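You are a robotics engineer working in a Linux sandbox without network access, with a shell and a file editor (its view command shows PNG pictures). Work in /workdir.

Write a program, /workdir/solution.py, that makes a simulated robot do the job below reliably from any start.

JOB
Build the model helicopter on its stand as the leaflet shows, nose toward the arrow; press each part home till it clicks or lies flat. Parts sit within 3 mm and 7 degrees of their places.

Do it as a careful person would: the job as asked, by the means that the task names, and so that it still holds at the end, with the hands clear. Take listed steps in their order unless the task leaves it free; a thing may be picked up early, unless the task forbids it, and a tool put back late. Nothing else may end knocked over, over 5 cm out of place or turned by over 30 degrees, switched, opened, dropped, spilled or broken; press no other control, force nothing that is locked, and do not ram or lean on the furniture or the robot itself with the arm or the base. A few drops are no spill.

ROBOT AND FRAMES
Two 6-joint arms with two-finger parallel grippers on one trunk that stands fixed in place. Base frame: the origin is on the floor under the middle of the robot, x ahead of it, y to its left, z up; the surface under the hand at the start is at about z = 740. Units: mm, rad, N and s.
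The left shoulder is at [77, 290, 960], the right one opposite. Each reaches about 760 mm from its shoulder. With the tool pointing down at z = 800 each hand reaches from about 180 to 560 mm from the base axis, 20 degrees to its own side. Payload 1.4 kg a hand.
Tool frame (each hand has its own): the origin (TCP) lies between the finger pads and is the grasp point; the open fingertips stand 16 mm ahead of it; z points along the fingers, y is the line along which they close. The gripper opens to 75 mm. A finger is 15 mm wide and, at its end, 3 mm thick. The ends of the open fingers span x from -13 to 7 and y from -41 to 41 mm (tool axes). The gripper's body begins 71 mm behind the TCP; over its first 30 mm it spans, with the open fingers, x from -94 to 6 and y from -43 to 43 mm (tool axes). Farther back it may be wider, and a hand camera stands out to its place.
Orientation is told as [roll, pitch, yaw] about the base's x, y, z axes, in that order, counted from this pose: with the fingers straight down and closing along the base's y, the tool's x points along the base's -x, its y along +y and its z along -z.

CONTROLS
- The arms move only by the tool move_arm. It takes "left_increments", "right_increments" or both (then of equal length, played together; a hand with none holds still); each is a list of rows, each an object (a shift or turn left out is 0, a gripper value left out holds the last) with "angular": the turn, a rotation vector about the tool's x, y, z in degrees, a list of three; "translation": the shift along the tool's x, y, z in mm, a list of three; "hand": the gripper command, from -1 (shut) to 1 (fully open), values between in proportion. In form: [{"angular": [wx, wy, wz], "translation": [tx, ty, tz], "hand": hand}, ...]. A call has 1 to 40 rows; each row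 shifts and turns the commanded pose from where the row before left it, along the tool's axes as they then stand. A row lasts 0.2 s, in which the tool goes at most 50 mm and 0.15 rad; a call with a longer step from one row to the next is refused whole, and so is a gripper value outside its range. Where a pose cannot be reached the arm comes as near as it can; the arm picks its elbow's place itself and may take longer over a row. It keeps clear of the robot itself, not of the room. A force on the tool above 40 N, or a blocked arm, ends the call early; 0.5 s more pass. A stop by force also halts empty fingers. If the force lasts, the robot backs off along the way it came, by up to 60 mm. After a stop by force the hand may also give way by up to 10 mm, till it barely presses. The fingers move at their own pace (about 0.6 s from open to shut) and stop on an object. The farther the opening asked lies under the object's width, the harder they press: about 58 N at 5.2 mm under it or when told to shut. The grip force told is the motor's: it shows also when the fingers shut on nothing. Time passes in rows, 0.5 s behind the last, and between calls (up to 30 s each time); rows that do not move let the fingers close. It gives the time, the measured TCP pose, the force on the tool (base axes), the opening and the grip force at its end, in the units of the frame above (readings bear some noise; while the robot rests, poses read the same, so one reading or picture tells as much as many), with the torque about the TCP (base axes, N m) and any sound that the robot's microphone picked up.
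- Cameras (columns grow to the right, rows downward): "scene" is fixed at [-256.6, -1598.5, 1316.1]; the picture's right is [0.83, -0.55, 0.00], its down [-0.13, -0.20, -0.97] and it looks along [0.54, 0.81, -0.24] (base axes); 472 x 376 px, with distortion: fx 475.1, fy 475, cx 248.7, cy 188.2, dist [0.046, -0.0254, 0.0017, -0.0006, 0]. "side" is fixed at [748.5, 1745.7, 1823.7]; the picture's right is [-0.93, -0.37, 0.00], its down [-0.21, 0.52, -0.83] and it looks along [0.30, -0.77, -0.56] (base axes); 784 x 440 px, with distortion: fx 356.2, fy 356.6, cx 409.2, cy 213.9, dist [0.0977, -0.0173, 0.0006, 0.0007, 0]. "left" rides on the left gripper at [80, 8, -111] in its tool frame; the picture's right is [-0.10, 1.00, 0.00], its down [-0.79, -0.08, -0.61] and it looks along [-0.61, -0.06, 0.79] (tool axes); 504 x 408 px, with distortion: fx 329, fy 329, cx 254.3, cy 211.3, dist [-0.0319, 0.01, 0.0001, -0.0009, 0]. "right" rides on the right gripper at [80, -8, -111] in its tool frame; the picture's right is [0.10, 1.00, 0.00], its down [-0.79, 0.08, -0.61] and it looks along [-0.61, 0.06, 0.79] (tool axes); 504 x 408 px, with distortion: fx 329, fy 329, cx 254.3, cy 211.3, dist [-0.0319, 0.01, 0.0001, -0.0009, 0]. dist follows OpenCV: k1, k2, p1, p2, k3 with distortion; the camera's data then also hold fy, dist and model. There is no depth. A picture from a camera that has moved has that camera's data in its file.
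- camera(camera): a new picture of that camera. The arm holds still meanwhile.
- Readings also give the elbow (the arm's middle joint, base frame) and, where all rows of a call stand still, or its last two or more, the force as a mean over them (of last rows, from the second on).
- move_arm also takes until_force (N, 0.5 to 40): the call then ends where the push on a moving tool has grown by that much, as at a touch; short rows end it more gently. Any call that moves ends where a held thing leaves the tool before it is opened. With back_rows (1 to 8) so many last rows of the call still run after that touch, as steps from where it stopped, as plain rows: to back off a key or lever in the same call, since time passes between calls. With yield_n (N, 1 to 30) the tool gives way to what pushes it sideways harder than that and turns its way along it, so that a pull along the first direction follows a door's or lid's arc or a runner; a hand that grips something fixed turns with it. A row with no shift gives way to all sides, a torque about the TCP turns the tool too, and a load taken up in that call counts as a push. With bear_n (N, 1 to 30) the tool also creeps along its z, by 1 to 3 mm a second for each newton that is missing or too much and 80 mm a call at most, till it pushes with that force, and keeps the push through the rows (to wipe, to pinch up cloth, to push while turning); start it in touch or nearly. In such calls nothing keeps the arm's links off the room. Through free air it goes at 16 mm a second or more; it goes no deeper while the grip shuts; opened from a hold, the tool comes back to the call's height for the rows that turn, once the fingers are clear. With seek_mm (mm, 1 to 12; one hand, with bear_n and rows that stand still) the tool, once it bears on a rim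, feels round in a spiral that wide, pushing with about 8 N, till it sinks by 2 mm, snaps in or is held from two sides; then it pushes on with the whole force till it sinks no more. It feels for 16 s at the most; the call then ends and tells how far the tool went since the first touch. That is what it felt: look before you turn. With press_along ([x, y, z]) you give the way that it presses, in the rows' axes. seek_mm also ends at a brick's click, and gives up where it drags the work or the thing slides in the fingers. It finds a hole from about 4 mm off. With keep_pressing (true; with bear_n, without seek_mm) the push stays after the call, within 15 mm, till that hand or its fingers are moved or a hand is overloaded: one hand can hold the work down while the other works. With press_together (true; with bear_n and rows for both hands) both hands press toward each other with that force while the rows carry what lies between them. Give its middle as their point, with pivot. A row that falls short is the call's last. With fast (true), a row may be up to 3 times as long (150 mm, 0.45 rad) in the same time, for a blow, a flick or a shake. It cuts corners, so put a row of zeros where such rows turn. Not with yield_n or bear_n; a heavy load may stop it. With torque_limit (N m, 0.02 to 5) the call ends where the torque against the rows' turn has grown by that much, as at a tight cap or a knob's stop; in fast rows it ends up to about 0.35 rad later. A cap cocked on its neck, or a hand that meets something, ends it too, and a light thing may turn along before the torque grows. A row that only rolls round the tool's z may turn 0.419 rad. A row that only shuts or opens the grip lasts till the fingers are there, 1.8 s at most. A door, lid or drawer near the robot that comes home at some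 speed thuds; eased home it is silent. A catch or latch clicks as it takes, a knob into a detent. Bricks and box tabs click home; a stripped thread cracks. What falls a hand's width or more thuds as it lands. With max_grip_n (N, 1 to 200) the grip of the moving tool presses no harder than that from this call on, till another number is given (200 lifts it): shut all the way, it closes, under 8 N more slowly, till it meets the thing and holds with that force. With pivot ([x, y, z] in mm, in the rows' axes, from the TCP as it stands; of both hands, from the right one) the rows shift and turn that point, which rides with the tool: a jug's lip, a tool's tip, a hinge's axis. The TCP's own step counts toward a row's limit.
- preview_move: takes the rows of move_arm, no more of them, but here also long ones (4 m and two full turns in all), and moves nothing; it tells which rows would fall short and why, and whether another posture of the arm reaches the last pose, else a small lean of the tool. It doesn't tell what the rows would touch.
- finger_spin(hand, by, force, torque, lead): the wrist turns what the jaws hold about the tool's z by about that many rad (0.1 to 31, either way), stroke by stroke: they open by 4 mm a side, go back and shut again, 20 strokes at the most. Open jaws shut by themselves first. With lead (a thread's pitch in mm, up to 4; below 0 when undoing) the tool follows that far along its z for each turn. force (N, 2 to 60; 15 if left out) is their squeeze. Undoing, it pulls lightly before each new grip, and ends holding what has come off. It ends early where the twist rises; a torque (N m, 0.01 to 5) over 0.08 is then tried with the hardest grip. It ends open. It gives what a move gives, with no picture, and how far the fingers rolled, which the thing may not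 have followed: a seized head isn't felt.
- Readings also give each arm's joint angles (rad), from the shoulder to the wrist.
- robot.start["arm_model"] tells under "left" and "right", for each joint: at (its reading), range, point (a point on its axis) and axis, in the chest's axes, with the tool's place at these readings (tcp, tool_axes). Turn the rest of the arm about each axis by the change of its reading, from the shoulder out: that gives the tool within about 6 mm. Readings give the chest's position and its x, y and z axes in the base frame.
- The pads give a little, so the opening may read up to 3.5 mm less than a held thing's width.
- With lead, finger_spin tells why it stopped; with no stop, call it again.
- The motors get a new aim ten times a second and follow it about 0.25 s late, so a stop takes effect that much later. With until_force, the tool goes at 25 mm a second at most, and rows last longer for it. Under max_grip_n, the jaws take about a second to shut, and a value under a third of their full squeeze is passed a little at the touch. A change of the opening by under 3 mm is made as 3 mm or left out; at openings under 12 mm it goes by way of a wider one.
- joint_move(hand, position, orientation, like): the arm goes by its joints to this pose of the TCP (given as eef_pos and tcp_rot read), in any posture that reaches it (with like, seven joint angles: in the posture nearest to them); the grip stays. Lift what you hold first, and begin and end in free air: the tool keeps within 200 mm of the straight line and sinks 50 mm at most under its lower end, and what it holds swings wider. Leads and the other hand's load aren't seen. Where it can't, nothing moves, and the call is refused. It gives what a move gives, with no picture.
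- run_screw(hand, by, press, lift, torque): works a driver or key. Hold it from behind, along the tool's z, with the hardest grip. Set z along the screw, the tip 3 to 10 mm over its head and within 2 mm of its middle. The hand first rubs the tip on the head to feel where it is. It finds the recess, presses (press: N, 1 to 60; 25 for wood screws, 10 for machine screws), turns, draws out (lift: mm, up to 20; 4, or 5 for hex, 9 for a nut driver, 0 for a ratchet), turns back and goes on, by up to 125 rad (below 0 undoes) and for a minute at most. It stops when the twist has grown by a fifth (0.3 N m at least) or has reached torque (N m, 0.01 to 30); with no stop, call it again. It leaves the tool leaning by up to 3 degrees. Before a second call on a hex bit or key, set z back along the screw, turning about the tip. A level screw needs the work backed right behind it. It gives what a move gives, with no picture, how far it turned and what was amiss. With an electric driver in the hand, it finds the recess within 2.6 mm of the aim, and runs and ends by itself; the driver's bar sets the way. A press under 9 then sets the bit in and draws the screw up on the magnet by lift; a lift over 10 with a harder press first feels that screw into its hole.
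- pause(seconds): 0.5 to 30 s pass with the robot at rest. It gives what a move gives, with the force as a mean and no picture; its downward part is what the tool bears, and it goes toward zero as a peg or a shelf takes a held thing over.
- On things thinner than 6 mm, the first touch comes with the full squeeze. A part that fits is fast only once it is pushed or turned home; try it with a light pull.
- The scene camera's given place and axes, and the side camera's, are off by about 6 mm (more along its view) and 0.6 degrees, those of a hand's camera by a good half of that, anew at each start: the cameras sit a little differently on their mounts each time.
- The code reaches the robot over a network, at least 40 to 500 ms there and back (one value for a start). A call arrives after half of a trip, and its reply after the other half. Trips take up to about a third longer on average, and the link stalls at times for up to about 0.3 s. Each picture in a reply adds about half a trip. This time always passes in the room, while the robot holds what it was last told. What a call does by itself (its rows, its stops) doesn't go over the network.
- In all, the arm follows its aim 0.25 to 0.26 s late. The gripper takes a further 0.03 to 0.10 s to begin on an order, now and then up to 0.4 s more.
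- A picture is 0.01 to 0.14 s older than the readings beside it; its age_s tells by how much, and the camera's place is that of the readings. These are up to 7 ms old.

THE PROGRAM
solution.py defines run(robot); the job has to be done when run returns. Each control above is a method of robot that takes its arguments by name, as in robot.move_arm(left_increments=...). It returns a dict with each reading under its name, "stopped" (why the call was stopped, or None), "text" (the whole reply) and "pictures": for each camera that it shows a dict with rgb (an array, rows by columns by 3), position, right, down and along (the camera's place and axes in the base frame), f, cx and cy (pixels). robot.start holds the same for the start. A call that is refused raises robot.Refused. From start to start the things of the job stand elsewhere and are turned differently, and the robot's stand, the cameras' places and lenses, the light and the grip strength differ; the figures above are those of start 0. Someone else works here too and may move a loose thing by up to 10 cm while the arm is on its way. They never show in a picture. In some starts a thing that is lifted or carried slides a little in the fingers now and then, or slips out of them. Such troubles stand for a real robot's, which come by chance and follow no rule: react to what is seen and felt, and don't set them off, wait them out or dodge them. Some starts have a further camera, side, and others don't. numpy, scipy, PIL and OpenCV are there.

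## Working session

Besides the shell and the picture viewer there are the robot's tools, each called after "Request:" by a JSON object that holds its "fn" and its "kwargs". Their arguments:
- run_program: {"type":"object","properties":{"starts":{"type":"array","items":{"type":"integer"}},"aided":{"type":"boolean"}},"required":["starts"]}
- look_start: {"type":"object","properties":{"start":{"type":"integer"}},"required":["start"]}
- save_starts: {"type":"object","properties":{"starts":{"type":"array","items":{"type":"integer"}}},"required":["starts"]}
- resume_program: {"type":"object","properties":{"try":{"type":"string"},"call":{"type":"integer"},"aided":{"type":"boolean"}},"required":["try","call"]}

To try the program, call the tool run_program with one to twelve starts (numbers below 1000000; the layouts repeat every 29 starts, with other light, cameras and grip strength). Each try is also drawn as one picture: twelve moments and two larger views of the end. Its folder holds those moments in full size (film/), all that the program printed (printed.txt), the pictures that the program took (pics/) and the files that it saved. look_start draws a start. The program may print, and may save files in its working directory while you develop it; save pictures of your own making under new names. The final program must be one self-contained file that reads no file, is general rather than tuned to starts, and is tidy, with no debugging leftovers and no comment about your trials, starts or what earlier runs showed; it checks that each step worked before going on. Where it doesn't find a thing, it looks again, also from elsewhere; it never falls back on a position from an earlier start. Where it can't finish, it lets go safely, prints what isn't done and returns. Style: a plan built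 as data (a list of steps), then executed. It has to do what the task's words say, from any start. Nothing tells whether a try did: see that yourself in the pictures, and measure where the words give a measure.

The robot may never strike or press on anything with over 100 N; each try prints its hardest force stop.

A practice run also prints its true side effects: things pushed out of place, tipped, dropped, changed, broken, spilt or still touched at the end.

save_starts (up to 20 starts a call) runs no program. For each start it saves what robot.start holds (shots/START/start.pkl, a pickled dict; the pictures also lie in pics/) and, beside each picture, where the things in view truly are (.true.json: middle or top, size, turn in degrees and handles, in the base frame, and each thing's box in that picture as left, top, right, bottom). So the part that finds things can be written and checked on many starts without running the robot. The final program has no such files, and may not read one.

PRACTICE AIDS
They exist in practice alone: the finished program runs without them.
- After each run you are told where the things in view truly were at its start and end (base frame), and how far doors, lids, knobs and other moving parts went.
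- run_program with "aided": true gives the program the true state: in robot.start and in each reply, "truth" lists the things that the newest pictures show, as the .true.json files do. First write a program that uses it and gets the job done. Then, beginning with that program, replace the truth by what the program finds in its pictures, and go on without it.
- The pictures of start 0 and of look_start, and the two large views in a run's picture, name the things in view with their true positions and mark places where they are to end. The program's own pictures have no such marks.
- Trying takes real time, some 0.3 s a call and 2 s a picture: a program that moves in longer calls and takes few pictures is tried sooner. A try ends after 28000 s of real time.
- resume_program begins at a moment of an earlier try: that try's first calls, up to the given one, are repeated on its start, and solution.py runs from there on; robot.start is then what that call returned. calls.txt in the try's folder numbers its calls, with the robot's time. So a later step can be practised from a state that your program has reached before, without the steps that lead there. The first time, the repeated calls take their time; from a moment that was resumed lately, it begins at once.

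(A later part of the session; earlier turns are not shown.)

```bash
cd /workdir && cat src/i_hand.py src/j_fitting.py
```

```text
from h_sight import *
# ---------------------------------------------------------------- moving a hand

PARKED = np.array([-0.7, -0.3, 2.0, 1.3, np.pi / 2, 0])
GRIP_FORCE, TOUCH = 40, 2.1
STIFFNESS = np.array([75, 75, 70, 10, 10, 8]) * 1000.0  # N mm / rad, joint by joint


class Trouble(Exception):
    """A move did not go as planned."""


class Dropped(Exception):
    """The part has left the fingers."""


class Hand:
    def __init__(self, robot, side, world):
        self.robot, self.side, self.world, self.cal = robot, side, world, world.cal
        self.held, self.parked, self.bias = None, False, np.zeros(6)
        self.table = table_colour([robot.start["pictures"][side]["rgb"]])
        self.note(robot.start)
        self.aim = self.q

    def note(self, reply):
        side = self.side
        R = Rotation.from_euler("xyz", reply[side + "_tcp_rot"]).as_matrix() @ FINGERS_DOWN
        self.q = backward(side, pose(R, reply[side + "_eef_pos"]))[0] + self.bias
        self.opening = max(0.0, reply[side + "_gripper_width"])
        self.force = np.array(reply.get(side + "_mean force", reply[side + "_contact_force"]))
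        self.stopped, self.short = reply.get("stopped"), "out of reach" in reply["text"]
        heard = "".join(line for line in reply["text"].splitlines() if line.startswith("heard"))
        self.world.clicks += heard.count("snap") - heard.count("pop")
        CLOCK[0] = reply["time"]  # DEV
        for line in reply["text"].split("\n"):  # DEV
            if line and not line.startswith(("left_", "right_", "left joints", "right joints", "time", "chest", "head", "stops so far")): log("   >", line.replace("out of reach, approached as far as the arm can", "OOR")[:200].split("; the commanded")[0])  # DEV

    @property
    def T(self):
        return self.cal.tool(self.side, self.q)

    def play(self, rows, **options):
        for first in range(0, len(rows), 40):
            try:
                self.note(self.robot.move_arm(**{self.side + "_increments": rows[first:first + 40]}, **options))
            except self.robot.Refused as refusal:
                raise Trouble("a move was refused: %s" % refusal)
            if self.held and "left the tool" in (self.stopped or ""):
                raise Dropped("the part has left the fingers")
            if self.stopped or self.short:
                return

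    def follow(self, postures, pace=45.0, start=None, wait=2, **options):
        """Goes in straight lines through the poses of these joint readings, by so many mm a row."""
        rows, last = [], forward(self.side, self.q if start is None else start)
        for goal in (forward(self.side, q) for q in postures):
            way, start = untwist(inv(last) @ goal), last
            count = int(max(norm(way[3:]) / pace, norm(way[:3]) / (0.0031 * pace))) + 1
            for i in range(count):
                step = untwist(inv(last) @ start @ twist(way * (i + 1) / count))
                rows.append({"angular": (step[:3] / DEG).tolist(), "translation": step[3:].tolist()})
                last = last @ twist(step)
        self.parked = False
        self.play(rows + [{}] * wait, **options)
        self.aim = self.q if self.stopped or self.short else postures[-1]

    def posture(self, T):
        return np.clip(self.cal.reading(self.side, T)[0], JOINT_LOW, JOINT_HIGH)

    def line(self, T, pace=12.0, **options):
        self.follow([self.posture(T)], pace, **options)

    def miss(self, T):
        return (T - self.T)[:3, 3]

    def home_in(self, T, across, upright):
        """Corrects for the joints' give until the tool is this near to a pose."""
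        for _ in range(5):
            miss = self.miss(T)
            near = norm(miss[:2]) < across and abs(miss[2]) < upright and norm(untwist(inv(self.T) @ T)[:3]) < 0.8 * DEG
            if near or self.force[2] > 5:
                break
            self.line(lifted(T, -0.4 * miss[2]))

    def reach(self, T):
        """Brings the empty hand down from over a tool pose, in steps; tells whether nothing was in its way."""
        self.home_in(backed(T, HOVER), 1.5, 6)
        for height in (20, 11, 3):
            if self.force[2] < 5:
                self.line(backed(T, height), 5)
        self.home_in(T, 1.2, 1.2)
        log("down", self.miss(T), self.stopped, self.force)  # DEV
        if self.force[2] > 5:
            self.line(backed(self.T, self.force[2] - 2))
        return norm(self.miss(T)) < 4.5

    def bodies(self, q, opening):
        T = self.cal.tool(self.side, q)
        return [(gripper(round(opening)), T)] + ([(self.held.kind.shape, T @ inv(self.held.grip))] if self.held else [])

    def outline(self, q, opening):
        bodies = self.bodies(q, opening)
        return np.vstack([move(T, shape.vertices) for shape, T in bodies] + [wrist_corners(self.side, bodies[0][1])])

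    def gap(self, q, opening):
        return min(self.world.gap(shape, T, 22) for shape, T in self.bodies(q, opening))

    def raised(self, q, height, inward):
        """A posture like q with everything above a height, drawn toward the shoulder by a share of the rise."""
        T, rise = forward(self.side, q), max(0, height - self.outline(q, self.opening)[:, 2].min())
        back = unit((shoulder(self.side) - T[:3, 3]) * (1, 1, 0))
        q = backward(self.side, shift(*(rise * (UP + inward * back))) @ T)[0] if rise else q
        return within_limits(q)

    def route(self, goal, opening):
        """Postures from here to a goal by way of two others: the lowest way that keeps clear of everything."""
        world, dice = self.world, np.random.default_rng(0)
        ends = [(forward(self.side, q)[:3, 3], self.gap(q, opening), self.outline(q, opening)[:, 2].min())
                for q in (self.q, goal)]
        crowding = max(world.crowding(self.outline(q, opening)) for q in (self.q, goal))

        def postures(corners):
            corners = [self.q, *corners, goal]
            return np.vstack([np.linspace(a, b, int(np.abs((b - a) * (1.6, 1.6, 1.3, 1, 1, 1)).max() / 0.075) + 2)[1:]
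                              for a, b in zip(corners, corners[1:])])

        def cheaper(best, corners, cost):
            for q in postures(corners):
                if cost >= best[0]:
                    return best
                points, place = self.outline(q, opening), forward(self.side, q)[:3, 3]
                wanted = min([22] + [there + 0.15 * norm(place - end) - 1.5 for end, there, _ in ends])
                floor = min([world.safe_height - 12] + [low + 0.4 * norm((place - end)[:2]) - 4 for end, _, low in ends])
                cost += (max(0, wanted - self.gap(q, opening)) / 3) ** 2 + (max(0, floor - points[:, 2].min()) / 10) ** 2
                cost += 0.2 * max(0, world.crowding(points) - crowding)
            return (cost, corners) if cost < best[0] else best

        best = np.inf, []
        for height, inward in product(np.arange(world.safe_height, TABLE + 260, 35), (0.1, 0.6, 1.3)):
            if best[0] > 0.1 + (height - world.safe_height) / 400:
                corners = np.array([self.raised(q, height, inward) for q in (self.q, goal)])
                best = cheaper(best, corners, (height - world.safe_height) / 400)
        first = best[0]  # DEV
        for _ in range(150):
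            if best[0] > 1.2:
                change = dice.normal(size=(2, 6)) * (0.15, 0.15, 0.15, 0.25, 0.25, 0.5) * dice.random((2, 1))
                best = cheaper(best, within_limits(best[1] + change), 0.5)
        if first > 1.2: log("route cost", first, best[0])  # DEV
        return list(postures(best[1]))

    def travel(self, T, opening=None):
        """Goes through free air to a tool pose; the empty fingers take an opening."""
        goal, opening = self.posture(T), self.opening if self.held or opening is None else opening
        if opening < self.opening - 3:
            self.open(opening)
        for near in (12, 25, 25):
            direct = norm(self.miss(T)) < near and np.abs(goal - self.q).max() < near / 80
            self.follow([goal] if direct else self.route(goal, self.opening), 20 if direct else 45)
            there = not self.stopped and (direct or norm(self.miss(T)) < 5)
            if there or self.stopped:
                break
        if not there:
            self.world.blocked.append((self.side, T))
            raise Trouble("the %s hand cannot get to where it is needed" % self.side)
        if opening > self.opening + 3:
            self.open(opening)

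    def beside(self, T):
        """A tool pose a little above and beside another, from which the camera sees another background."""
        q = self.posture(T)
        q = self.raised(q, self.outline(q, self.opening)[:, 2].min() + 30, 0.4)
        aside = max((q + (turn, 0, 0, 0, 0, 0) for turn in (-0.05, 0.05)), key=lambda q: self.gap(q, self.opening))
        return self.cal.tool(self.side, aside)

    def widest(self, T):
        """The widest opening, for the best view, that leaves room round the fingers at a tool pose."""
        return next((opening for opening in (75, 55, 40) if self.world.gap(gripper(opening), T, 7) >= 7
                     and hull_points(T, opening)[:, 2].min() > TABLE + 7), None)

    def retreat(self):
        """Draws the open hand off a part and opens it wide for a look."""
        self.line(backed(self.T, HOVER))
        if (self.widest(self.T) or 0) > self.opening + 3:
            self.open(self.widest(self.T))

    def park(self):
        if not self.parked:
            self.travel(self.cal.tool(self.side, PARKED))
            self.parked = True

    def open(self, width, wait=0):
        self.play([{"hand": float(np.clip(width / 37.5 - 1, -1, 1))}] + [{}] * wait)

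    def shut(self):
        self.play([{"hand": -1.0}], max_grip_n=GRIP_FORCE)

    def release(self, margin):
        """Lets go of the held part; one that can roll first comes to rest between the fingers."""
        width, rolls, self.held = self.held.width, self.held.kind.folds == ROUND and abs((self.T @ inv(self.held.grip))[2, 2]) < 0.7, None
        if rolls:
            self.open(width + 5, wait=10)
        self.open(width + margin)

    def picture(self):
        """A picture from the hand at rest; the hand's readings are brought into line with the camera's."""
        for _ in range(4):
            data = self.robot.camera(camera=self.side)["pictures"][self.side]
            picture = Picture(data, self.side, self.opening, self.table, self.held)
            if norm((forward(self.side, picture.q) - forward(self.side, self.q - self.bias))[:3, 3]) < 1.8:
                break
            log("moving")  # DEV
            self.note(self.robot.pause(seconds=0.5))
        self.bias, self.aim, self.q = self.bias + picture.q - self.q, self.aim + picture.q - self.q, picture.q
        picture.number = len(SHOTS); SHOTS.append(dict(truth=self.robot.truth, data=dict(data), side=self.side, opening=self.opening, table=self.table, time=CLOCK[0])); keep(SHOTS)  # DEV
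        return picture

    def give(self, force):
        """How far the soft joints must be aimed beyond their readings for the held part's foot to push with a force."""
        T, points, axes = chain(self.side, self.q)
        return np.cross(axes, move(T, inv(self.held.grip)[:3, 3]) - points) @ force / STIFFNESS

    def lower(self, tool, floor, steer=True):
        """Goes down toward a tool pose in short steps, till the load bears or the hand is this high over the pose."""
        for _ in range(30):
            if self.force[2] > TOUCH or -self.miss(tool)[2] < floor:
                break
            if steer and self.force[2] < 1:
                self.aim = self.q
            level = min(self.cal.tool(self.side, q)[2, 3] for q in (self.q, self.aim)) - 2.8
            self.follow([self.posture(lifted(tool, level - tool[2, 3]))], 3, self.aim)

    def lean(self, T, force, pace=4.0):
        """Aims at a tool pose and, beyond it, at a push with a force."""
        self.follow([self.posture(T) + self.give(force)], pace, self.aim)

    def bear(self, force):
        """Brings the downward push up to a force, and eases any push to the side."""
        self.follow([self.aim + self.give((self.force - force * UP) * (0.4, 0.4, 1))], 5.0, self.aim, 3)

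    def relax(self):
        """Brings the arm's aim back to where the tool is, so that it no longer pushes."""
        for _ in range(3):
            self.follow([self.q], 8.0, self.aim)
            if self.force[2] < 2.5:
                break
SHOTS = []  # DEV
def keep(shots):  # DEV
    with open("rgb%03d.pkl" % ((len(shots) - 1) // 50 * 50), "ab") as f: pickle.dump([shots[-1]["data"].pop("rgb")], f)  # DEV
from i_hand import *
# ---------------------------------------------------------------- fitting a part by feel

FLEX = 0.25  # mm that the readings sink for each newton without the part moving
NUDGE = 6.0
NEARLY_HOME = 4.7


class Fitting:
    """One try at putting the held part into its seat."""

    def __init__(self, hand, step, seat):
        self.hand, self.step, self.seat, self.tool = hand, step, seat, seat @ hand.held.grip
        self.clicks, self.pressed = hand.world.clicks, False

    def offset(self):
        return (self.hand.T @ inv(self.hand.held.grip) - self.seat)[:3, 3]

    def height(self):
        return self.offset()[2] + FLEX * max(0, self.hand.force[2])

    def astray(self):
        """Whether the part is so far off its line that it must have slipped off the rim."""
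        return norm(self.offset()[:2]) > 7.5

    def state(self, tag, *a):  # DEV
        x = untwist(inv(self.seat) @ self.hand.T @ inv(self.hand.held.grip))  # DEV
        log(tag, x[:3] / DEG, self.offset(), "h", self.height(), "F", self.hand.force, *a)  # DEV

    def land(self):
        """Lowers the part till it touches, or till it is past the rim and then as far as it slides."""
        hand, entry = self.hand, self.step.entry
        for height in (8, 5):
            if hand.force[2] < TOUCH:
                hand.line(lifted(self.tool, entry + height), 3)
        hand.lower(self.tool, max(entry - 5, 0))
        self.state("land")  # DEV
        if self.height() < entry - 4.5:
            self.slide()

    def slide(self):
        """Slides the part down as far as it goes under a light push."""
        hand = self.hand
        tool = shift(*self.offset()[:2] / 2, 0) @ self.tool
        for _ in range(8):
            hand.lower(tool, -3, steer=False)
            before = self.height()
            self.state("low")  # DEV
            if before < 2 or self.astray():
                break
            hand.lean(hand.T, -NUDGE * UP)
            if self.height() > before - 1.5:
                break
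        self.state("slide")  # DEV

    def feel(self, reach):
        """Rubs the part lightly to and fro over the rim, in a star; tells whether it has dropped in."""
        hand, rim = self.hand, self.height()
        push, drag, bias = TOUCH, 0.8, np.zeros(3)
        start = np.arctan2(-self.offset()[1], -self.offset()[0])
        for leg in range(14):
            spot = reach * rz(start + leg * 160 * DEG)[:, 0]
            way = unit((spot - self.offset()) * (1, 1, 0))
            hand.lean(shift(*spot) @ lifted(self.tool, rim), drag * way + bias - push * UP)
            self.state("leg", spot[:2], "drag", drag, "push", push)  # DEV
            if self.height() < rim - 2.2:
                return True
            if self.astray():
                break
            miss = (spot - self.offset()) * (1, 1, 0)
            drag = np.clip(drag + 0.12 * miss @ way, 0, 2.5)
            bias += 0.06 * miss
            push += 0.5 * (TOUCH - hand.force[2])
        return False

    def home(self):
        if self.step.clicks:
            return self.hand.world.clicks > self.clicks
        return -4.5 < self.height() < 2.8 and self.hand.force[2] > 3.5 and not self.astray()

    def press(self):
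        """Presses harder and harder till the part is home and all that should have clicked has done so."""
        hand, due = self.hand, sum(step.clicks for step in self.hand.world.done() + (self.step,))
        self.pressed = True
        hand.lean(hand.T, -NUDGE * UP)
        for force in (8, 13, 18, 23, 28, 32, 35):
            hand.bear(force)
            self.state("press %d" % force)  # DEV
            home = self.home()
            if home and hand.world.clicks >= due or self.height() < -4.5:
                break
        hand.relax()
        self.state("relaxed")  # DEV
        return home

    def complete(self, reach):
        """Works the part past each rim that stops it and presses it home; tells whether it is there."""
        self.land()
        rim, entry = self.height(), self.step.entry
        if rim < min(NEARLY_HOME, 0.62 * entry):
            return self.press()
        for _ in range(3):
            if not self.feel(reach) or self.astray():
                break
            self.slide()
            if self.height() - max(0, rim - entry) < NEARLY_HOME:
                return self.press()
        return self.height() < min(entry - 2, NEARLY_HOME + 1.5) and self.press()

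    def withdraw(self):
        self.hand.relax()
        self.hand.line(lifted(self.tool, self.step.entry + 13), 6)
```

```bash
cd /workdir && cat src/g_planner.py src/f_world.py
```

```text
from f_world import *
# ---------------------------------------------------------------- planning

MOVE_COST = 4.0
TAKE_MARGIN, LEAVE_MARGIN = 11, 7
HOVER = 30.0
HULL = np.vstack([corners for corners, _ in both_fingers(FINGER + [FINGER_BASE], 0.01)] + HOUSING)
HULL_SLIDE = np.sign(HULL[:, 1]) * (HULL[:, 2] > -73) * (np.abs(HULL[:, 1]) < 40) / 2
HULL_ROOM = 1.5 + 5 * ramp(HULL[:, 2], 0, -60)
PUSH_TURNS = np.array([rz(aside * DEG) @ ry(-lean * DEG) @ rz(roll * DEG) @ FINGERS_DOWN for aside, lean, roll
                       in product(range(-100, 101, 25), range(15, 56, 5), (-105, -80, -40, 0, 40, 80, 105))])


def hull_points(tools, openings):
    """The gripper's corners in the base frame, for any number of poses and openings."""
    axes = np.float32(np.swapaxes(tools[..., :3, :], -1, -2))
    points = np.float32(HULL) @ axes[..., :3, :] + axes[..., 3:, :]
    points += np.float32(np.multiply.outer(openings, HULL_SLIDE))[..., None] * axes[..., 1:2, :]
    return points


def tightness(gap):
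    return 0.25 * (5 - gap) ** 2 if gap > 1.2 else np.inf


class Station:
    """A pose at which a part is taken or left, with what each hand, grip and turn of the part costs there."""

    def __init__(self, planner, world, T, rise=HOVER, seat=False, skews=(0,)):
        self.planner, self.world, self.T, self.rise, self.seat, self.checked = planner, world, T, rise, seat, set()
        grips, parts = planner.grips, T @ planner.kind.turns
        down, tilt = (np.einsum("sj,gj->gs", parts[:, 2, :3], grips[:, :3, axis]) for axis in (2, 1))
        g, turn = np.nonzero((down < -0.15) & (np.abs(tilt) * planner.widths[:, None] < 8) & (planner.fits | (not seat))[:, None])
        g, turn, skew = np.tile(g, len(skews)), np.tile(turn, len(skews)), np.repeat(skews, len(g))
        tools = parts[turn] @ grips[g]
        middles = tools[:, :3, 3] + 8 * tools[:, :3, 2]
        tools[:, :3, :3] = Rotation.from_rotvec(np.outer(skew, UP)).as_matrix() @ tools[:, :3, :3]
        tools[:, :3, 3] = middles - 8 * tools[:, :3, 2]
        openings = (planner.widths[g] + 16 * np.abs(np.sin(skew))) / np.cos(skew) + (LEAVE_MARGIN if seat else TAKE_MARGIN)
        points = hull_points(tools, openings)
        low = (points[..., 2] - TABLE - HULL_ROOM).min(1)
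        keep = np.flatnonzero(low > -7 * (g == len(planner.kind.grips)))
        self.grip, self.turn, self.skew, self.tools, self.openings = (a[keep] for a in (g, turn, skew, tools, openings.clip(0, 75)))
        lean, tilt = np.arccos(-self.tools[:, 2, 2].clip(-1, 1)), np.arcsin(self.tools[:, 2, 1])
        cost = (lean / (0.65 if seat else 1.0)) ** 2 + (tilt * planner.widths[self.grip] / 5) ** 2
        cost += seat * (6 * ramp(-self.tools[:, 2, 0], 0.26, 0.67) + body_cost(points[keep] - (22, 0, 20)))
        cost += (self.skew / 0.3) ** 2 + 1.5 * (self.skew != 0) + 2.2 * ramp(low[keep], 2, -7) + world.crowding(points[keep])
        self.cost = np.array([cost + world.strain(side, self.tools, lifted(self.tools, rise), backed(self.tools, rise)) for side in SIDE])
        self.gather()

    def gather(self):
        self.best = np.full((len(SIDE), len(self.planner.grips)), np.inf)
        for best, cost in zip(self.best, self.cost):
            np.minimum.at(best, self.grip, cost)

    def overhang(self, shape, tool):
        """The cost of passing close by the model on the way down to a tool pose, and of the model blocking the view."""
        gap, hidden = 14, False
        eyes = [move(backed(tool, height), CAMERA_MOUNT["left"][:3, 3] * (1, 0, 1)) for height in (0, HOVER)]
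        for height, part in product(range(0, 181, 30), self.world.fitted[2:]):
            gap = part.kind.shape.gap(shape, inv(part.T) @ lifted(tool, height), gap) if gap > 0 else 0
        for eye, part in product(eyes, self.world.fitted):
            hidden |= part.kind.shape.hit(move(inv(part.T), eye), (move(tool, [[0, 0, 8]]) - eye) @ part.T[:3, :3], 3)[0][0] < 1
        return 12 * ramp(gap, 14, 0) ** 2 + 2.5 * hidden

    def confirm(self, k):
        """Adds the cost of near misses to a choice; tells whether that had been done before."""
        if k in self.checked:
            return True
        planner, tool, g = self.planner, self.tools[k], self.grip[k]
        shape = gripper(round(self.openings[k]))
        if planner.grip_is_free(g):
            part, way = self.T @ planner.kind.turns[self.turn[k]], [backed(tool, h) for h in np.arange(0, self.rise + 1, 10)]
            gap = min(planner.kind.shape.gap(shape, inv(part) @ T, 3.5) for T in way[:4]) + 1.5
            gap = max(gap, 2 * (g == len(planner.kind.grips)))
            for T in way:
                gap = self.world.gap(shape, T, gap, planner.part)
            self.cost[:, k] += tightness(gap) + (0 if self.seat else self.overhang(shape, tool))
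        else:
            self.cost[:, self.grip == g] = np.inf
        self.checked.add(k)
        self.gather()
        return False


class Pick:
    """One hand's cheapest use of a grip at a station."""

    def __init__(self, station, hand, grip):
        planner, k = station.planner, np.where(station.grip == grip, station.cost[hand], np.inf).argmin()
        self.station, self.index, self.side = station, k, list(SIDE)[hand]
        self.tool, self.opening, self.skew = station.tools[k], station.openings[k], station.skew[k]
        self.part = station.T @ planner.kind.turns[station.turn[k]]
        self.grip, self.width, self.fits = planner.grips[grip], planner.widths[grip], planner.fits[grip]


class Push:
    """A stroke with shut fingers that brings a part from a place where it cannot be gripped to a better one.

    way: the part's poses in turn. spots: where the fingertip may meet it, coming from behind and passing over its height.
    """

    def __init__(self, world, part, way, spots, behind, height, cost):
        R = rz(np.arctan2(behind[1], behind[0])) @ PUSH_TURNS
        overhang = np.maximum(0, R[:, :, 2] @ behind / -R[:, 2, 2])
        k, spots = np.tile(np.flatnonzero(overhang < 1.05), len(spots)), np.repeat(spots, (overhang < 1.05).sum(), 0)
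        self.after, (tools, ends) = way[-1], np.tile(np.eye(4), (2, len(k), 1, 1))
        for poses, tips in ((tools, spots + np.outer(7 + 0.8 * height * overhang[k], behind)),
                            (ends, move(way[-1] @ inv(way[0]), spots + 2 * behind))):
            tips[:, 2] = TABLE + 3 + np.abs(R[k, 2, :2]) @ (5.6, 2.8)
            poses[:, :3, :3], poses[:, :3, 3] = R[k], tips - 16 * R[k, :, 2]
        points = hull_points(tools, 0.0)
        cost += 3 * np.arccos(-tools[:, 2, 2]) ** 2 + world.crowding(np.hstack([points, hull_points(ends, 0.0)]))
        cost += np.where((points[..., 2] - TABLE > HULL_ROOM).all(1), 0, np.inf)
        cost += 3 * sum(world.gap(part.kind.shape, T, 2, part) < 2 for T in way[1:])
        costs = np.array([cost + world.strain(side, tools, lifted(tools, HOVER), ends) for side in SIDE])
        self.cost = np.inf
        for hand, k in zip(*np.unravel_index(costs.argsort(axis=None)[:60], costs.shape)):
            if costs[hand, k] >= self.cost:
                break
            gap = part.kind.shape.gap(gripper(0), inv(part.T) @ tools[k], 5)
            for share in np.linspace(0, 1, 10) if gap > 1.2 else ():
                gap = world.gap(gripper(0), tools[k] + share * (ends[k] - tools[k]), gap, part)
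            if costs[hand, k] + tightness(gap) < self.cost:
                self.cost, self.side, self.tool, self.end = costs[hand, k] + tightness(gap), list(SIDE)[hand], tools[k], ends[k]


def swings(world, part):
    """Pushes on one arm of a long part that turn it about its hub, toward the robot."""
    hub, length = part.T[:3, 3], part.kind.shape.radius
    for along, angle in product((part.T[:3, 0], -part.T[:3, 0]), (45, 65, 85)):
        behind = np.cross(UP, along) * np.sign(-along[1] or 1)
        turn = -angle * DEG * np.sign(np.cross(along, behind)[2])
        way = [shift(*hub) @ pose(rz(a)) @ shift(*-hub) @ part.T for a in np.linspace(0, turn, 9)]
        yield Push(world, part, way, [hub + length * (share * along + 0.07 * behind) for share in (0.56, 0.75, 0.9)],
                   behind, 12, MOVE_COST)


def shoves(world, part):
    """Pushes at the middle of a part that slide it over the table."""
    middle = move(part.T, part.kind.shape.middle)
    points = move(part.T, part.kind.shape.probes) - middle
    for heading, distance in product(range(0, 360, 40), (45, 80)):
        behind, aside, _ = rz(heading * DEG).T
        inline = points[np.abs(points @ aside) < 7]
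        way = [shift(*-length * behind) @ part.T for length in np.linspace(0, distance, 6)]
        yield Push(world, part, way, [middle + (inline @ behind).max() * behind], behind,
                   middle[2] + inline[:, 2].max() - TABLE, 2 * MOVE_COST + distance / 30)


class Planner:
    """Finds the cheapest way of a part to its seat: straight there, or by way of one or two rests on the table.

    If other steps come first, the part has to be put down where it can be taken again after them.
    """

    def __init__(self, world, step, part=None, held=None):
        self.world, self.kind, self.part, self.held = world, step.kind, part, held
        self.first, self.free = world.steps_before(step), {}
        grips = self.kind.grips + ([(held.grip, held.width, 0, held.fits)] if held else [])
        self.grips, self.widths, self.costs, self.fits = (np.array(column) for column in zip(*grips))
        self.costs += sum(1.5 * ramp(unlikeness(self.grips, grip, 20), 0.6, 0.1)
                          for kind, grip in world.mishaps if kind is self.kind)
        later = world.after(self.first, part)
        self.goal = Station(self, later, later.seat(step), step.entry + 10, seat=True)
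        self.rests, self.lies = [], 0

    def grip_is_free(self, g):
        if g not in self.free:
            shut = gripper(round(self.widths[g]) + 2)
            self.free[g] = g == len(self.kind.grips) or self.kind.shape.gap(shut, self.grips[g], 1) > 0
        return self.free[g]

    def cheapest(self, start):
        """The cost and the picks, taking and leaving in turn, that are cheapest by what is known so far."""
        first = start.best if start else np.full_like(self.goal.best, np.inf)
        if self.held:
            first[list(SIDE).index(self.held.side), -1] = 0
        onward, layers = [self.goal.best + self.costs + MOVE_COST], []
        table = np.array([station.best for station in self.rests])
        for _ in range(2 if self.rests else 0):
            layers.append(table + (table + onward[-1]).min((1, 2), keepdims=True))
            onward.append(layers[-1].min(0) + self.costs + MOVE_COST)
        totals = first + np.array(onward)
        totals[0] += np.inf if self.first else 0
        level, hand, grip = np.unravel_index(totals.argmin(), totals.shape)
        if np.isinf(totals.min()):
            return np.inf, []
        picks = [Pick(start, hand, grip)] if start else []
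        for i in reversed(range(level)):
            station = self.rests[layers[i][:, hand, grip].argmin()]
            picks.append(Pick(station, hand, grip))
            hand, grip = np.unravel_index((station.best + onward[i]).argmin(), station.best.shape)
            picks.append(Pick(station, hand, grip))
        return totals.min(), picks + [Pick(self.goal, hand, grip)]

    def search(self, T=None):
        start = None
        if self.part:
            squares_up = self.kind.shape.radius < 69 and (self.kind.folds < ROUND or T[2, 2] < 0.9)
            start = Station(self, self.world, T, skews=np.array([0, -18, 18, -33, 33] if squares_up else [0]) * DEG)
            if np.isinf(start.best.min()):
                return np.inf, []
        while True:
            cost, picks = self.cheapest(start)
            if all([pick.station.confirm(pick.index) for pick in picks]):
                lies = self.kind.any_rests if np.isinf(cost) and self.lies else self.kind.rests
                if cost < 2 * MOVE_COST + 1 or len(lies) <= self.lies:
                    return cost, picks
                crowded = self.world.after(self.first, self.part, keep=True)
                self.rests += [Station(self, crowded, rest) for rest in crowded.free_rests(self.kind, lies[self.lies:], self.part)]
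                self.lies = len(lies)

    def solve(self):
        """The least cost and its moves: picks, after a push if that helps."""
        cost, moves = self.search(self.part and self.part.T)
        on_the_table = self.part and not self.part.sunk
        for pushes, worth, possible in ((swings, 3.5, self.kind in (LOWER_ROTOR, UPPER_ROTOR)), (shoves, 6, True)):
            if on_the_table and possible and cost > worth * MOVE_COST:
                for push in sorted(pushes(self.world, self.part), key=lambda push: push.cost):
                    if push.cost + MOVE_COST < cost:
                        onward, picks = self.search(push.after)
                        if push.cost + onward < cost:
                            cost, moves = push.cost + onward, [push] + picks
        return cost, moves
from e_calibration import *
# ---------------------------------------------------------------- what is on the table

CELL = 5.0
GRID = np.stack(np.meshgrid(np.arange(100, 950, CELL), np.arange(-800, 800, CELL), indexing="ij"), -1)


def on_grid(field, points):
    cells = np.clip(np.round((points[..., :2] - GRID[0, 0]) / CELL).astype(int), 0, np.array(field.shape) - 1)
    return field[cells[..., 0], cells[..., 1]]


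def body_cost(points):
    """The cost of sets of points for being near the robot's chest plate, or its mast and shoulders."""
    depths = [np.minimum(front - points[..., 0], top - points[..., 2]).max(-1) for front, top in ((185, 885), (115, 1010))]
    return (np.maximum(0, np.maximum(*depths)) / 6) ** 2


class Thing(Landmark):
    """A thing at rest; sunk: how deep it sits in or on another; later: the cost of fetching it when its turn comes."""

    def __init__(self, kind, T, sunk=0.0):
        super().__init__(T)
        self.kind, self.sunk, self.later = kind, sunk, None


class Fitted:
    """A part of the model, which goes where the stand goes."""

    def __init__(self, step, stand):
        self.step, self.kind, self.place, self.stand = step, step.kind, place_on_stand(step), stand

    @property
    def T(self):
        return self.stand.T @ self.place


class World:
    """The things in view, the model as far as it is built, and the ground that other things take up.

    It also remembers grips that failed, tool poses that a hand could not get to, and things that were not really there.
    """

    def __init__(self):
        self.cal, self.things, self.stand, self.fitted = Calibration(), [], None, []
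        self.room, self.safe_height = np.full(GRID.shape[:2], 100.0), TABLE + 140
        self.clicks, self.mishaps, self.blocked, self.illusions = 0, [], [], []

    def model(self):
        return [self.stand] + self.fitted

    def set_stand(self, stand):
        self.things = [stand] + self.fitted + [thing for thing in self.things if thing not in self.model() + [stand]]
        self.stand, stand.kind = stand, STAND
        for part in self.fitted:
            part.stand = stand

    def seat(self, step):
        return self.stand.T @ place_on_stand(step)

    def loose(self, kind):
        return [thing for thing in self.things if thing.kind is kind and thing not in self.fitted]

    def done(self):
        return tuple(step for step in PLAN if any(part.step is step for part in self.fitted))

    def todo(self):
        return [step for step in PLAN if step not in self.done()]

    def steps_before(self, step):
        return self.todo()[:self.todo().index(step)]

    def missing(self):
        """The kinds of which fewer parts are known than the steps still need."""
        needed = [step.kind for step in self.todo()]
        return [kind for kind in dict.fromkeys(needed) if len(self.loose(kind)) < needed.count(kind)]

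    def build(self, step):
        self.fitted.append(Fitted(step, self.stand))
        self.things.append(self.fitted[-1])
        return self.fitted[-1]

    def unbuild(self, part):
        self.fitted.remove(part)
        self.things.remove(part)

    def after(self, steps, spare=None, keep=False):
        """The world as it will be after these steps, or (keep) with their parts also where they lie now."""
        later = copy(self)
        later.things, later.fitted = list(self.things), list(self.fitted)
        for step in steps:
            for used in [thing for thing in later.loose(step.kind) if thing is not spare and not keep][:1]:
                later.things.remove(used)
            later.build(step)
        return later

    def gap(self, shape, T, limit, ignore=None):
        """The gap between a shape at pose T and the things, up to a limit."""
        for thing in self.things:
            if thing is not ignore and limit > 0:
                limit = thing.kind.shape.gap(shape, inv(thing.T) @ T, limit)
        return limit

    def crowding(self, points):
        """The cost of sets of points for being near the robot's own body, or over ground that is not bare table."""
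        inside = np.maximum(0, 12 - on_grid(self.room, points).min(-1))
        return (inside / 22) ** 2 + body_cost(points)

    def strain(self, side, *tools):
        """The cost of tool poses for bringing the arm near its limits or the room, the worst of the sets given."""
        room = self.cal.reading(side, np.array(tools))[1].min(0)
        cost = np.where(room > 0.02, 2 * ramp(room, 0.3, 0) ** 2, np.inf) + self.crowding(wrist_corners(side, tools[0]))
        return cost + sum(6 * ramp(unlikeness(np.array(tools), T, 120).min(0), 1.0, 0.4)
                          for hand, T in self.blocked if hand == side)

    def free_rests(self, kind, lies, ignore):
        """Poses at which a part could be put down with room round it: some for each rest and turn."""
        taken = self.room <= 0
        for thing in self.things:
            if thing is not ignore:
                cells = np.round((move(thing.T, thing.kind.shape.probes)[:, :2] - GRID[0, 0]) / CELL).astype(np.int32)
                taken |= cv2.fillConvexPoly(np.zeros(taken.shape, np.uint8), cv2.convexHull(cells[:, ::-1].copy()), 1) > 0
        free = ndimage.distance_transform_edt(~taken & (GRID[..., 0] > 200)) * CELL
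        spots, rests = GRID[30:85:4, 70:251:4].reshape(-1, 2), []
        for rest, period in lies:
            for turn in np.arange(0, max(period, 0.01), 30 * DEG):
                outline = move(placed(0, 0, turn, rest), kind.shape.probes[::7])[:, :2]
                around = on_grid(free, spots[:, None] + outline).min(1)
                for y in (-260, 0, 260):
                    score = np.minimum(around, 60) - norm((spots - (380, y)) * (1, 1.5)) / 7 - 1000 * (around < 18)
                    if score.max() > -100:
                        rests.append(placed(*spots[score.argmax()], turn, rest))
        return rests
```

```bash
cd /workdir && cat src/c_parts.py src/b_arm.py
```

```text
from b_arm import *
# ---------------------------------------------------------------- the gripper and the kit

FINGER = [[(5.3, 0, 16), (5.3, 2.8, 16), (-5.6, 0, 16), (-5.6, 2.2, 16), (5.4, 7.6, -11.1), (5.4, 1, -11.1),
           (-18, 0, 2.2), (-44.8, 0, -40)],
          [(5.4, 7.6, -11.1), (5.4, 1, -11.1), (5.5, 22.8, -48), (5.5, 4, -48), (-42.8, 0.5, -40)]]
FINGER_BASE = box(-62, 6, 0, 23, -72, -46)
HOUSING = [box(-94, 6, -45, 45, -175, -71),
           np.array([(x, y, z) for x, z in ((62, -123), (96, -97), (111, -116), (77, -143)) for y in (-30, 30)], float),
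           box(-80, 77, -25, 25, -150, -123), box(-85, -3, -40, 40, -270, -175)]


def both_fingers(solids, opening):
    return [(np.add(corners, (0, opening / 2, 0)) * (1, side, 1), "dark") for corners in solids for side in (-1, 1)]


@cache
def fingers(opening):
    return Shape(both_fingers(FINGER, opening))


@cache
def gripper(opening):
    return Shape(both_fingers(FINGER + [FINGER_BASE], opening) + [(corners, "dark") for corners in HOUSING], 4.0)


def placed(x, y, turn, rest):
    return pose(rz(turn), (x, y, 0)) @ rest


class Kind:
    """A kind of thing: its shape (z up as built, nose toward -x), the ways it can lie and the ways to grip it.

    folds: how many turns about z leave it the same. lies: its rotations as it usually rests on the table.
    pinches: (middle, width, frames whose y is the closing line, cost, whether it can be fitted from that grip).
    """

    def __init__(self, name, solids, folds=1, pinches=(), lies=(np.eye(3),)):
        self.name, self.shape, self.folds = name, Shape(solids), folds
        self.turns = np.array([pose(rz(2 * np.pi * i / folds)) for i in range(folds)])
        self.rests = [self.resting(R) for R in lies]
        self.grips = [(pose(A, middle) @ pose(ry(lean) @ FINGERS_DOWN) @ shift(0, 0, -depth), width,
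                       cost + 0.12 * (depth - 5), fits)
                      for middle, width, frames, cost, fits in pinches for A in frames for depth in (5, 8.5, 12)
                      for lean in np.arange(-150, 151, 5) * DEG]

    def resting(self, R):
        """The pose on the table with this rotation, and the turn after which it looks the same again."""
        period = 1 if abs(R[2, 2]) < 0.99 else (self.folds < ROUND) / self.folds
        return pose(R, (0, 0, TABLE - (self.shape.vertices @ R[2]).min())), 2 * np.pi * period

    @cached_property
    def any_rests(self):
        """The usual rests and those in which it may end after a fall."""
        rests = list(self.rests)
        for down in self.shape.undersides():
            if all((self.turns[:, :3, :3] @ down @ -rest[2, :3]).max() < 0.93 for rest, _ in rests):
                rests.append(self.resting(Rotation.align_vectors([-UP], [down])[0].as_matrix()))
        return rests

    def nearest(self, T, other):
        """Of the poses that look the same as T, the one that is turned most like the other."""
        turn = inv(T) @ other
        angle = np.arctan2(turn[1, 0] - turn[0, 1], turn[0, 0] + turn[1, 1])
        pitch = 2 * np.pi / self.folds
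        return T @ pose(rz(angle if self.folds == ROUND else pitch * np.round(angle / pitch)))

    def offset(self, T, other):
        """The turn and the shift, in the frame of T, that bring a thing to the other pose."""
        return untwist(inv(T) @ self.nearest(other, T))

    def alike(self, T, other):
        offset = self.offset(T, other)
        return norm(offset[:3]) < 0.3 and norm(offset[3:]) < 9


def headings(*degrees):
    return [rz(a * DEG) for a in degrees]


def stand_solids():
    solids = [(box(-68.2, -46.1, 2.9, 9.3, 10, 12), "gold"),
              (plate([(-68.2, 15, 11), (-68.2, -2.7, 11), (-85.9, 6.1, 11)], (0, 0, 2)), "gold"),
              (box(-89.7, 89.7, -51.7, 51.7, 2.7, 11.95), "slate"), (box(-70, 70, -32, 32, 0, 2.7), "dark")]
    for y in (-34, 34):
        for s in (-1, 1):
            solids += [(box(-15.7, 15.7, y + 4.15 * s, y + 7.5 * s, 11.95, 19), "dark"),
                       (box(57.1 * s, 61.8 * s, y - 5.7, y + 5.7, 11.95, 17.1), "dark")]
    return solids


def gear_solids():
    solids = [box(-37.9, 37.9, -14.8, 14.8, 19, 27.7)]
    for s in (-1, 1):
        solids += [rod((-55, 34 * s, 3), (55, 34 * s, 3), 2.85), drum(2.8, 27.7, 33.2, 28 * s)]
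        for x in (-30, 30):
            solids += [rod((x, 34 * s, 3), (x, 27.4 * s, 17), 2.1), rod((x, 27.4 * s, 17), (x, 14 * s, 22.4), 2.1)]
    return [(corners, "light") for corners in solids]


def frame_solids():
    solids = [(corners, "dark") for corners in (box(-94.8, -41.2, -20, 20, 7.9, 12.6), box(-107, -41.2, -23.3, 23.3, 0, 7.9),
                                                box(-41.2, 107, -16, 16, 0, 7.9), box(-91.6, -44.3, -12.9, 12.9, 7.9, 12.65))]
    for x, outer, inner, top in ((-24, 12.7, 9.7, 16.2), (34, 12.7, 9.7, 16.2), (5, 6.9, 3.2, 35.6)):
        solids += [(drum(outer, 7.9, top, x), "light"), (drum(inner, 7.9, top + 0.05, x), "dark")]
    for x, half, top in ((65.1, 14.4, 12.5), (93.7, 11.4, 15.5)):
        solids += [(box(x - 11.45, x + 11.45, -half, half, 7.9, top), "light"),
                   (box(x - 8.5, x + 8.5, 3 - half, half - 3, 7.9, top + 0.05), "dark")]
    return solids


def tail_solids():
    fins = [plate([(88.2, 0, 23.6), (x, 0, z), (x + 9.5, 0, z), (108, 0, 23.6)], (0, 1.4, 0)) for x, z in ((107, 49.9), (100.4, 0))]
    wing = plate([(x, y, 27.6) for x, y in ((62.3, 0), (76.2, 20), (83.3, 20), (83.3, -20), (76.2, -20))], (0, 0, 1.4))
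    return [(box(-8, 8, -7.5, 7.5, 0, 31.4), "dark"), (rod((8, 0, 23.6), (122.2, 0, 23.6), 2.67), "light")] + [
        (corners, "red") for corners in fins + [wing]]


def canopy_solids():
    ribs = np.array([(-46.5, 3.1, 3.8), (-39, 10.9, 13.5), (-26, 18.5, 23.8), (-9, 23.3, 33.5), (8, 23.3, 40.3),
                     (25, 23.3, 43.2), (46.5, 23.3, 43.2)])

    def skin(stations, start, count, proud):
        c, s = np.cos(np.linspace(start, np.pi - start, count)), np.abs(np.sin(np.linspace(start, np.pi - start, count)))
        return np.vstack([np.c_[np.full(count, x), (np.interp(x, *ribs.T[:2]) + proud) * np.sign(c) * np.abs(c) ** 0.64,
                                (np.interp(x, *ribs.T[::2]) + proud) * s ** 0.64] for x in stations])

    return [(skin(ribs[:, 0], 0, 15, 0), "red"), (skin((-19.4, -9, 8, 21.6), 0.63, 11, 0.3), "dark")]


def rotor_solids(colour, pitch):
    outline = [(x, side * half + sweep, 10.7 + pitch * side * half)
               for x, half, sweep in ((7.5, 3.5, 0), (35, 10.7, 0), (134, 6.7, 6.3)) for side in (-1, 1)]
    return [(drum(8.8, 0, 13.6), colour), (drum(3, 1, 13.65), "dark")] + [
        (plate(np.array(outline) * (s, s, 1), (0, 0, 1.4)), colour) for s in (-1, 1)]


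def flybar_solids():
    return [(drum(7.7, 0, 17.4), "light")] + [
        solid for s in (-1, 1) for solid in ((rod((7 * s, 0, 13), (58.2 * s, 0, 13), 0.9), "light"),
                                             (rod((58.2 * s, 0, 13), (72 * s, 0, 13), 3.3), "dark"))]


def sleeve(colour, radius, height):
    return [(drum(radius, 0, height), colour), (drum(3.2, 1, height + 0.05), "dark")]


ROUND = 24
ACROSS, EITHER_WAY = headings(0), headings(0, 180)
HUB_GRIPS = [(headings(a, -a) if a else ACROSS, (a / 35) ** 2) for a in (0, 12, 24)]
ROTOR_GRIPS = [((0, 0, 9.5), 17.6, frames, cost, True) for frames, cost in HUB_GRIPS]
STAND = Kind("stand", stand_solids())
BLOCK = Kind("shaft block", [(box(-24.8, 24.8, -19.8, 19.8, 0, 29.7), "brown"), (drum(3.6, 1, 29.75), "dark")], 2)
GEAR = Kind("landing gear", gear_solids(), 2, [((x, 0, 24), 29.6, ACROSS, abs(x) / 20, True) for x in (-12, 0, 12)])
FRAME = Kind("frame", frame_solids(), 1, [((-3, 0, 6.5), 32, EITHER_WAY, 0, True),
                                          ((5, 0, 30), 13.8, headings(*range(0, 360, 30)), 1.5, True)])
MOTOR = Kind("motor", [(drum(9.05, 3.1, 25.8), "light"), (drum(9.0, 0, 3.1), "dark"), (drum(4.0, 29.5, 35), "gold")], ROUND,
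             [((0, 0, z), 18, ACROSS, abs(z - 16) / 12, True) for z in (15, 18, 21)], (ry(90 * DEG), np.eye(3)))
RECEIVER = Kind("receiver", [(box(-7.75, 7.75, -10.75, 10.75, 0, 17.7), "green"), (box(-4.2, 4.2, -5.2, 5.2, 10, 17.75), "dark")], 2,
                [((x, 0, 14), 21.5, ACROSS, abs(x) / 2, True) for x in (0, -4, 4)] + [
                    ((0, 0, z), 15.5, headings(90), 0, z > 9) for z in (14, 4)])
BATTERY = Kind("battery", [(rounded(box(-23, 23, -12, 12, 0, 18), 2), "blue")], 2,
               [((0, 0, 14), 23, ACROSS, 0, True), ((0, 0, 14), 45, headings(90), 0.7, True)])
SHAFT = Kind("main shaft", [(drum(23.1, 24.2, 28.6), "light"), (drum(2.7, 0, 107), "light"), (drum(6.7, 28.6, 40), "light")], ROUND,
             [((0, 0, 38), 13.4, ACROSS, 0, True)] + [((0, 0, z), 5.4, ACROSS, z / 80, True) for z in (50, 65, 85)], (ry(105 * DEG),))
TAIL = Kind("tail boom", tail_solids(), 1, [((0, 0, 24), 15, EITHER_WAY, 0, True)] + [
    ((x, 0, 23.6), 5.3, [rx(a * DEG) @ A for a in (-55, -45, -35, 0, 35, 45, 55) for A in EITHER_WAY], 1, False) for x in (28, 44)],
    (np.eye(3), ry(-8.3 * DEG) @ rx(90 * DEG), ry(-8.3 * DEG) @ rx(-90 * DEG)))
CANOPY = Kind("canopy", canopy_solids(), 1, [((x, 0, 17), 46.4, EITHER_WAY, abs(x - 12) / 20, True) for x in (6, 20)])
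SWASHPLATE = Kind("swashplate", sleeve("blue", 12.4, 11.8), ROUND, [((0, 0, 9), 24.8, ACROSS, 0, True)])
LOWER_ROTOR = Kind("lower rotor", rotor_solids("dark", 0.12), 2, ROTOR_GRIPS)
SPACER = Kind("spacer", sleeve("gold", 7.4, 17.5), ROUND, [((x, 0, 13), 14.8, ACROSS, abs(x), True) for x in (0, -2.5, 2.5)])
UPPER_ROTOR = Kind("upper rotor", rotor_solids("red", -0.12), 2, ROTOR_GRIPS)
FLYBAR = Kind("flybar", flybar_solids(), 2, [((0, 0, 13), 15.3, frames, cost, True) for frames, cost in HUB_GRIPS] + [
    ((24, 0, 13) + 1.5 * roll[:, 2], 1.8, [roll @ A for A in EITHER_WAY], 3, False) for roll in (rx(64 * DEG), rx(-64 * DEG))])
IN_BLOCK = shift(0, 0, 5.8)
BLOCK_WITH_SHAFT = Kind("shaft in its block", BLOCK.shape.pieces + [(move(IN_BLOCK, c), colour) for c, colour in SHAFT.shape.pieces], 2)


class Step:
    """A part, the part it goes on, its seat there, how far above the seat the two first meet, and whether it clicks.

    turn: its angle on the host in degrees. covers: a part that it goes over, and may take along if it comes off again.
    """

    def __init__(self, kind, host, seat, entry, clicks, turn=0, covers=None):
        self.kind, self.host, self.entry, self.clicks, self.covers = kind, host, entry, clicks, covers
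        self.seat = pose(rz(turn * DEG), seat)


PLAN = [
    Step(GEAR, STAND, (0, 0, 12), entry=7, clicks=True),
    Step(FRAME, GEAR, (-5, 0, 28), entry=6, clicks=True),
    Step(MOTOR, FRAME, (-24, 0, 8), entry=9.5, clicks=True),
    Step(MOTOR, FRAME, (34, 0, 8), entry=9.5, clicks=True),
    Step(RECEIVER, FRAME, (65.1, 0, 8), entry=5, clicks=True),
    Step(BATTERY, FRAME, (-68, 0, 8), entry=5, clicks=False),
    Step(SHAFT, FRAME, (5, 0, 12), entry=24, clicks=True),
    Step(CANOPY, FRAME, (-87.5, 0, 8), entry=18, clicks=True, covers=BATTERY),
    Step(TAIL, FRAME, (93.7, 0, 8), entry=8, clicks=True),
    Step(SWASHPLATE, SHAFT, (0, 0, 40), entry=67, clicks=False),
    Step(LOWER_ROTOR, SHAFT, (0, 0, 52), entry=55, clicks=False, turn=57),
    Step(SPACER, SHAFT, (0, 0, 66), entry=41, clicks=False),
    Step(UPPER_ROTOR, SHAFT, (0, 0, 84), entry=23, clicks=False, turn=-29),
    Step(FLYBAR, SHAFT, (0, 0, 98), entry=9, clicks=True),
]
SPINNING = (LOWER_ROTOR, UPPER_ROTOR, FLYBAR)


def place_on_stand(step):
    host = next((other for other in PLAN if other.kind is step.host), None)
    return place_on_stand(host) @ step.seat if host else step.seat


@cache
def model_after(steps):
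    """The stand with the parts of these steps as one thing: without those that spin, and the most striking first."""
    parts = [(STAND, np.eye(4))] + [(step.kind, place_on_stand(step)) for step in steps if step.kind not in SPINNING]
    parts.sort(key=lambda part: part[0] is not CANOPY)
    return Kind("model", [(move(T, corners), colour) for kind, T in parts for corners, colour in kind.shape.pieces])
from a_geometry import *
# ---------------------------------------------------------------- the arms

SIDE = {"left": 1.0, "right": -1.0}
FINGERS_DOWN = np.diag([-1.0, 1.0, -1.0])
JOINT_LOW = np.array([-2.58, -1.53, 0.35, -1.53, 0.1, -2.05])
JOINT_HIGH = np.array([3.01, 2.05, 3.05, 1.53, 3.0, 2.05])
UPPER_ARM, FOREARM, WRIST, WRIST_TO_TCP = 264.0, np.array([245.0, 0, 60.0]), 74.0, np.array([44.0, 0, 166.3])
CAMERA_MOUNT = {"left": twist([-0.4959, -0.5483, 1.603, 80.1, 8.2, -110.8]),
                "right": twist([-0.5327, -0.4844, 1.4168, 80.4, -7.9, -112.2])}


def shoulder(side):
    return np.array([60.0, 300.0 * SIDE[side], 960.0])


def chain(side, q):
    """The tool's pose, and a point on each joint's axis with that axis."""
    s = SIDE[side]
    A = rz(-s * q[0])
    B = A @ ry(q[1] + q[2] + q[3] - np.pi)
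    C = B @ rx(s * (q[4] - np.pi / 2))
    R = C @ rz(s * q[5]) @ FINGERS_DOWN
    links = [shoulder(side), 20 * A[:, 0], UPPER_ARM * A @ ry(q[1])[:, 2], A @ ry(q[1] + q[2] - np.pi / 2) @ FOREARM,
             -WRIST * B[:, 2], np.zeros(3)]
    points = np.cumsum(links, axis=0)
    axes = np.array([-s * UP, A[:, 1], A[:, 1], A[:, 1], s * B[:, 0], s * C[:, 2]])
    return pose(R, points[-1] + R @ WRIST_TO_TCP), points, axes


def forward(side, q):
    return chain(side, q)[0]


def backward(side, T):
    """Joint angles for tool poses (any number at once), and how far each set is inside its limits."""
    s, R = SIDE[side], T[..., :3, :3]
    x, y, z = np.moveaxis(T[..., :3, 3] - R @ WRIST_TO_TCP - shoulder(side), -1, 0)
    a = np.arctan2(y, x)
    M = R @ FINGERS_DOWN
    ahead, aside = (np.cos(a)[..., None] * M[..., 0, :] + np.sin(a)[..., None] * M[..., 1, :],
                    np.cos(a)[..., None] * M[..., 1, :] - np.sin(a)[..., None] * M[..., 0, :])
    b = np.arctan2(ahead[..., 2], M[..., 2, 2])
    r, z, fore = np.hypot(x, y) - 20 + WRIST * np.sin(b), z + WRIST * np.cos(b), norm(FOREARM)
    k = (r * r + z * z - UPPER_ARM ** 2 - fore ** 2) / (2 * UPPER_ARM * fore)
    bend = np.arccos(np.clip(k, -1, 1))
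    q2 = np.arctan2(r, z) - np.arctan2(fore * np.sin(bend), UPPER_ARM + fore * np.cos(bend))
    q3 = bend + np.arctan2(FOREARM[2], FOREARM[0])
    q = np.stack([-s * a, q2, q3, b + np.pi - q2 - q3, np.pi / 2 - s * np.arcsin(np.clip(aside[..., 2], -1, 1)),
                  s * np.arctan2(aside[..., 0], aside[..., 1])], -1)
    return q, np.minimum(np.minimum(q - JOINT_LOW, JOINT_HIGH - q).min(-1), 2 * (0.97 - k))


def within_limits(q):
    return np.clip(q, JOINT_LOW + (0.02, 0.02, 0.12, 0.02, 0.02, 0.02), JOINT_HIGH - 0.02)


def wrist_corners(side, tools):
    """The outline from above of the wrist's housing, for any number of tool poses."""
    middle = tools[..., :3, 3] - tools[..., :3, :3] @ WRIST_TO_TCP
    out = unit((middle - shoulder(side)) * (1, 1, 0))
    return np.stack([middle + a * out + b * np.cross(UP, out) for a in (0, 90) for b in (-48, 48)], -2)


def weight_on_joints(q):
    """The arm's own weight on each joint, in proportion."""
    _, upper, fore, hand, lean, _ = np.moveaxis(q, -1, 0)
    hand = upper + fore + hand - np.pi
    fore = np.cos(upper + fore - np.pi / 2 - 0.24) - 0.3 * np.sin(hand)
    return np.stack([0 * fore, np.sin(upper) + 0.6 * fore, fore, -np.sin(hand), -np.cos(hand) * np.cos(lean), 0 * fore], -1)
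```

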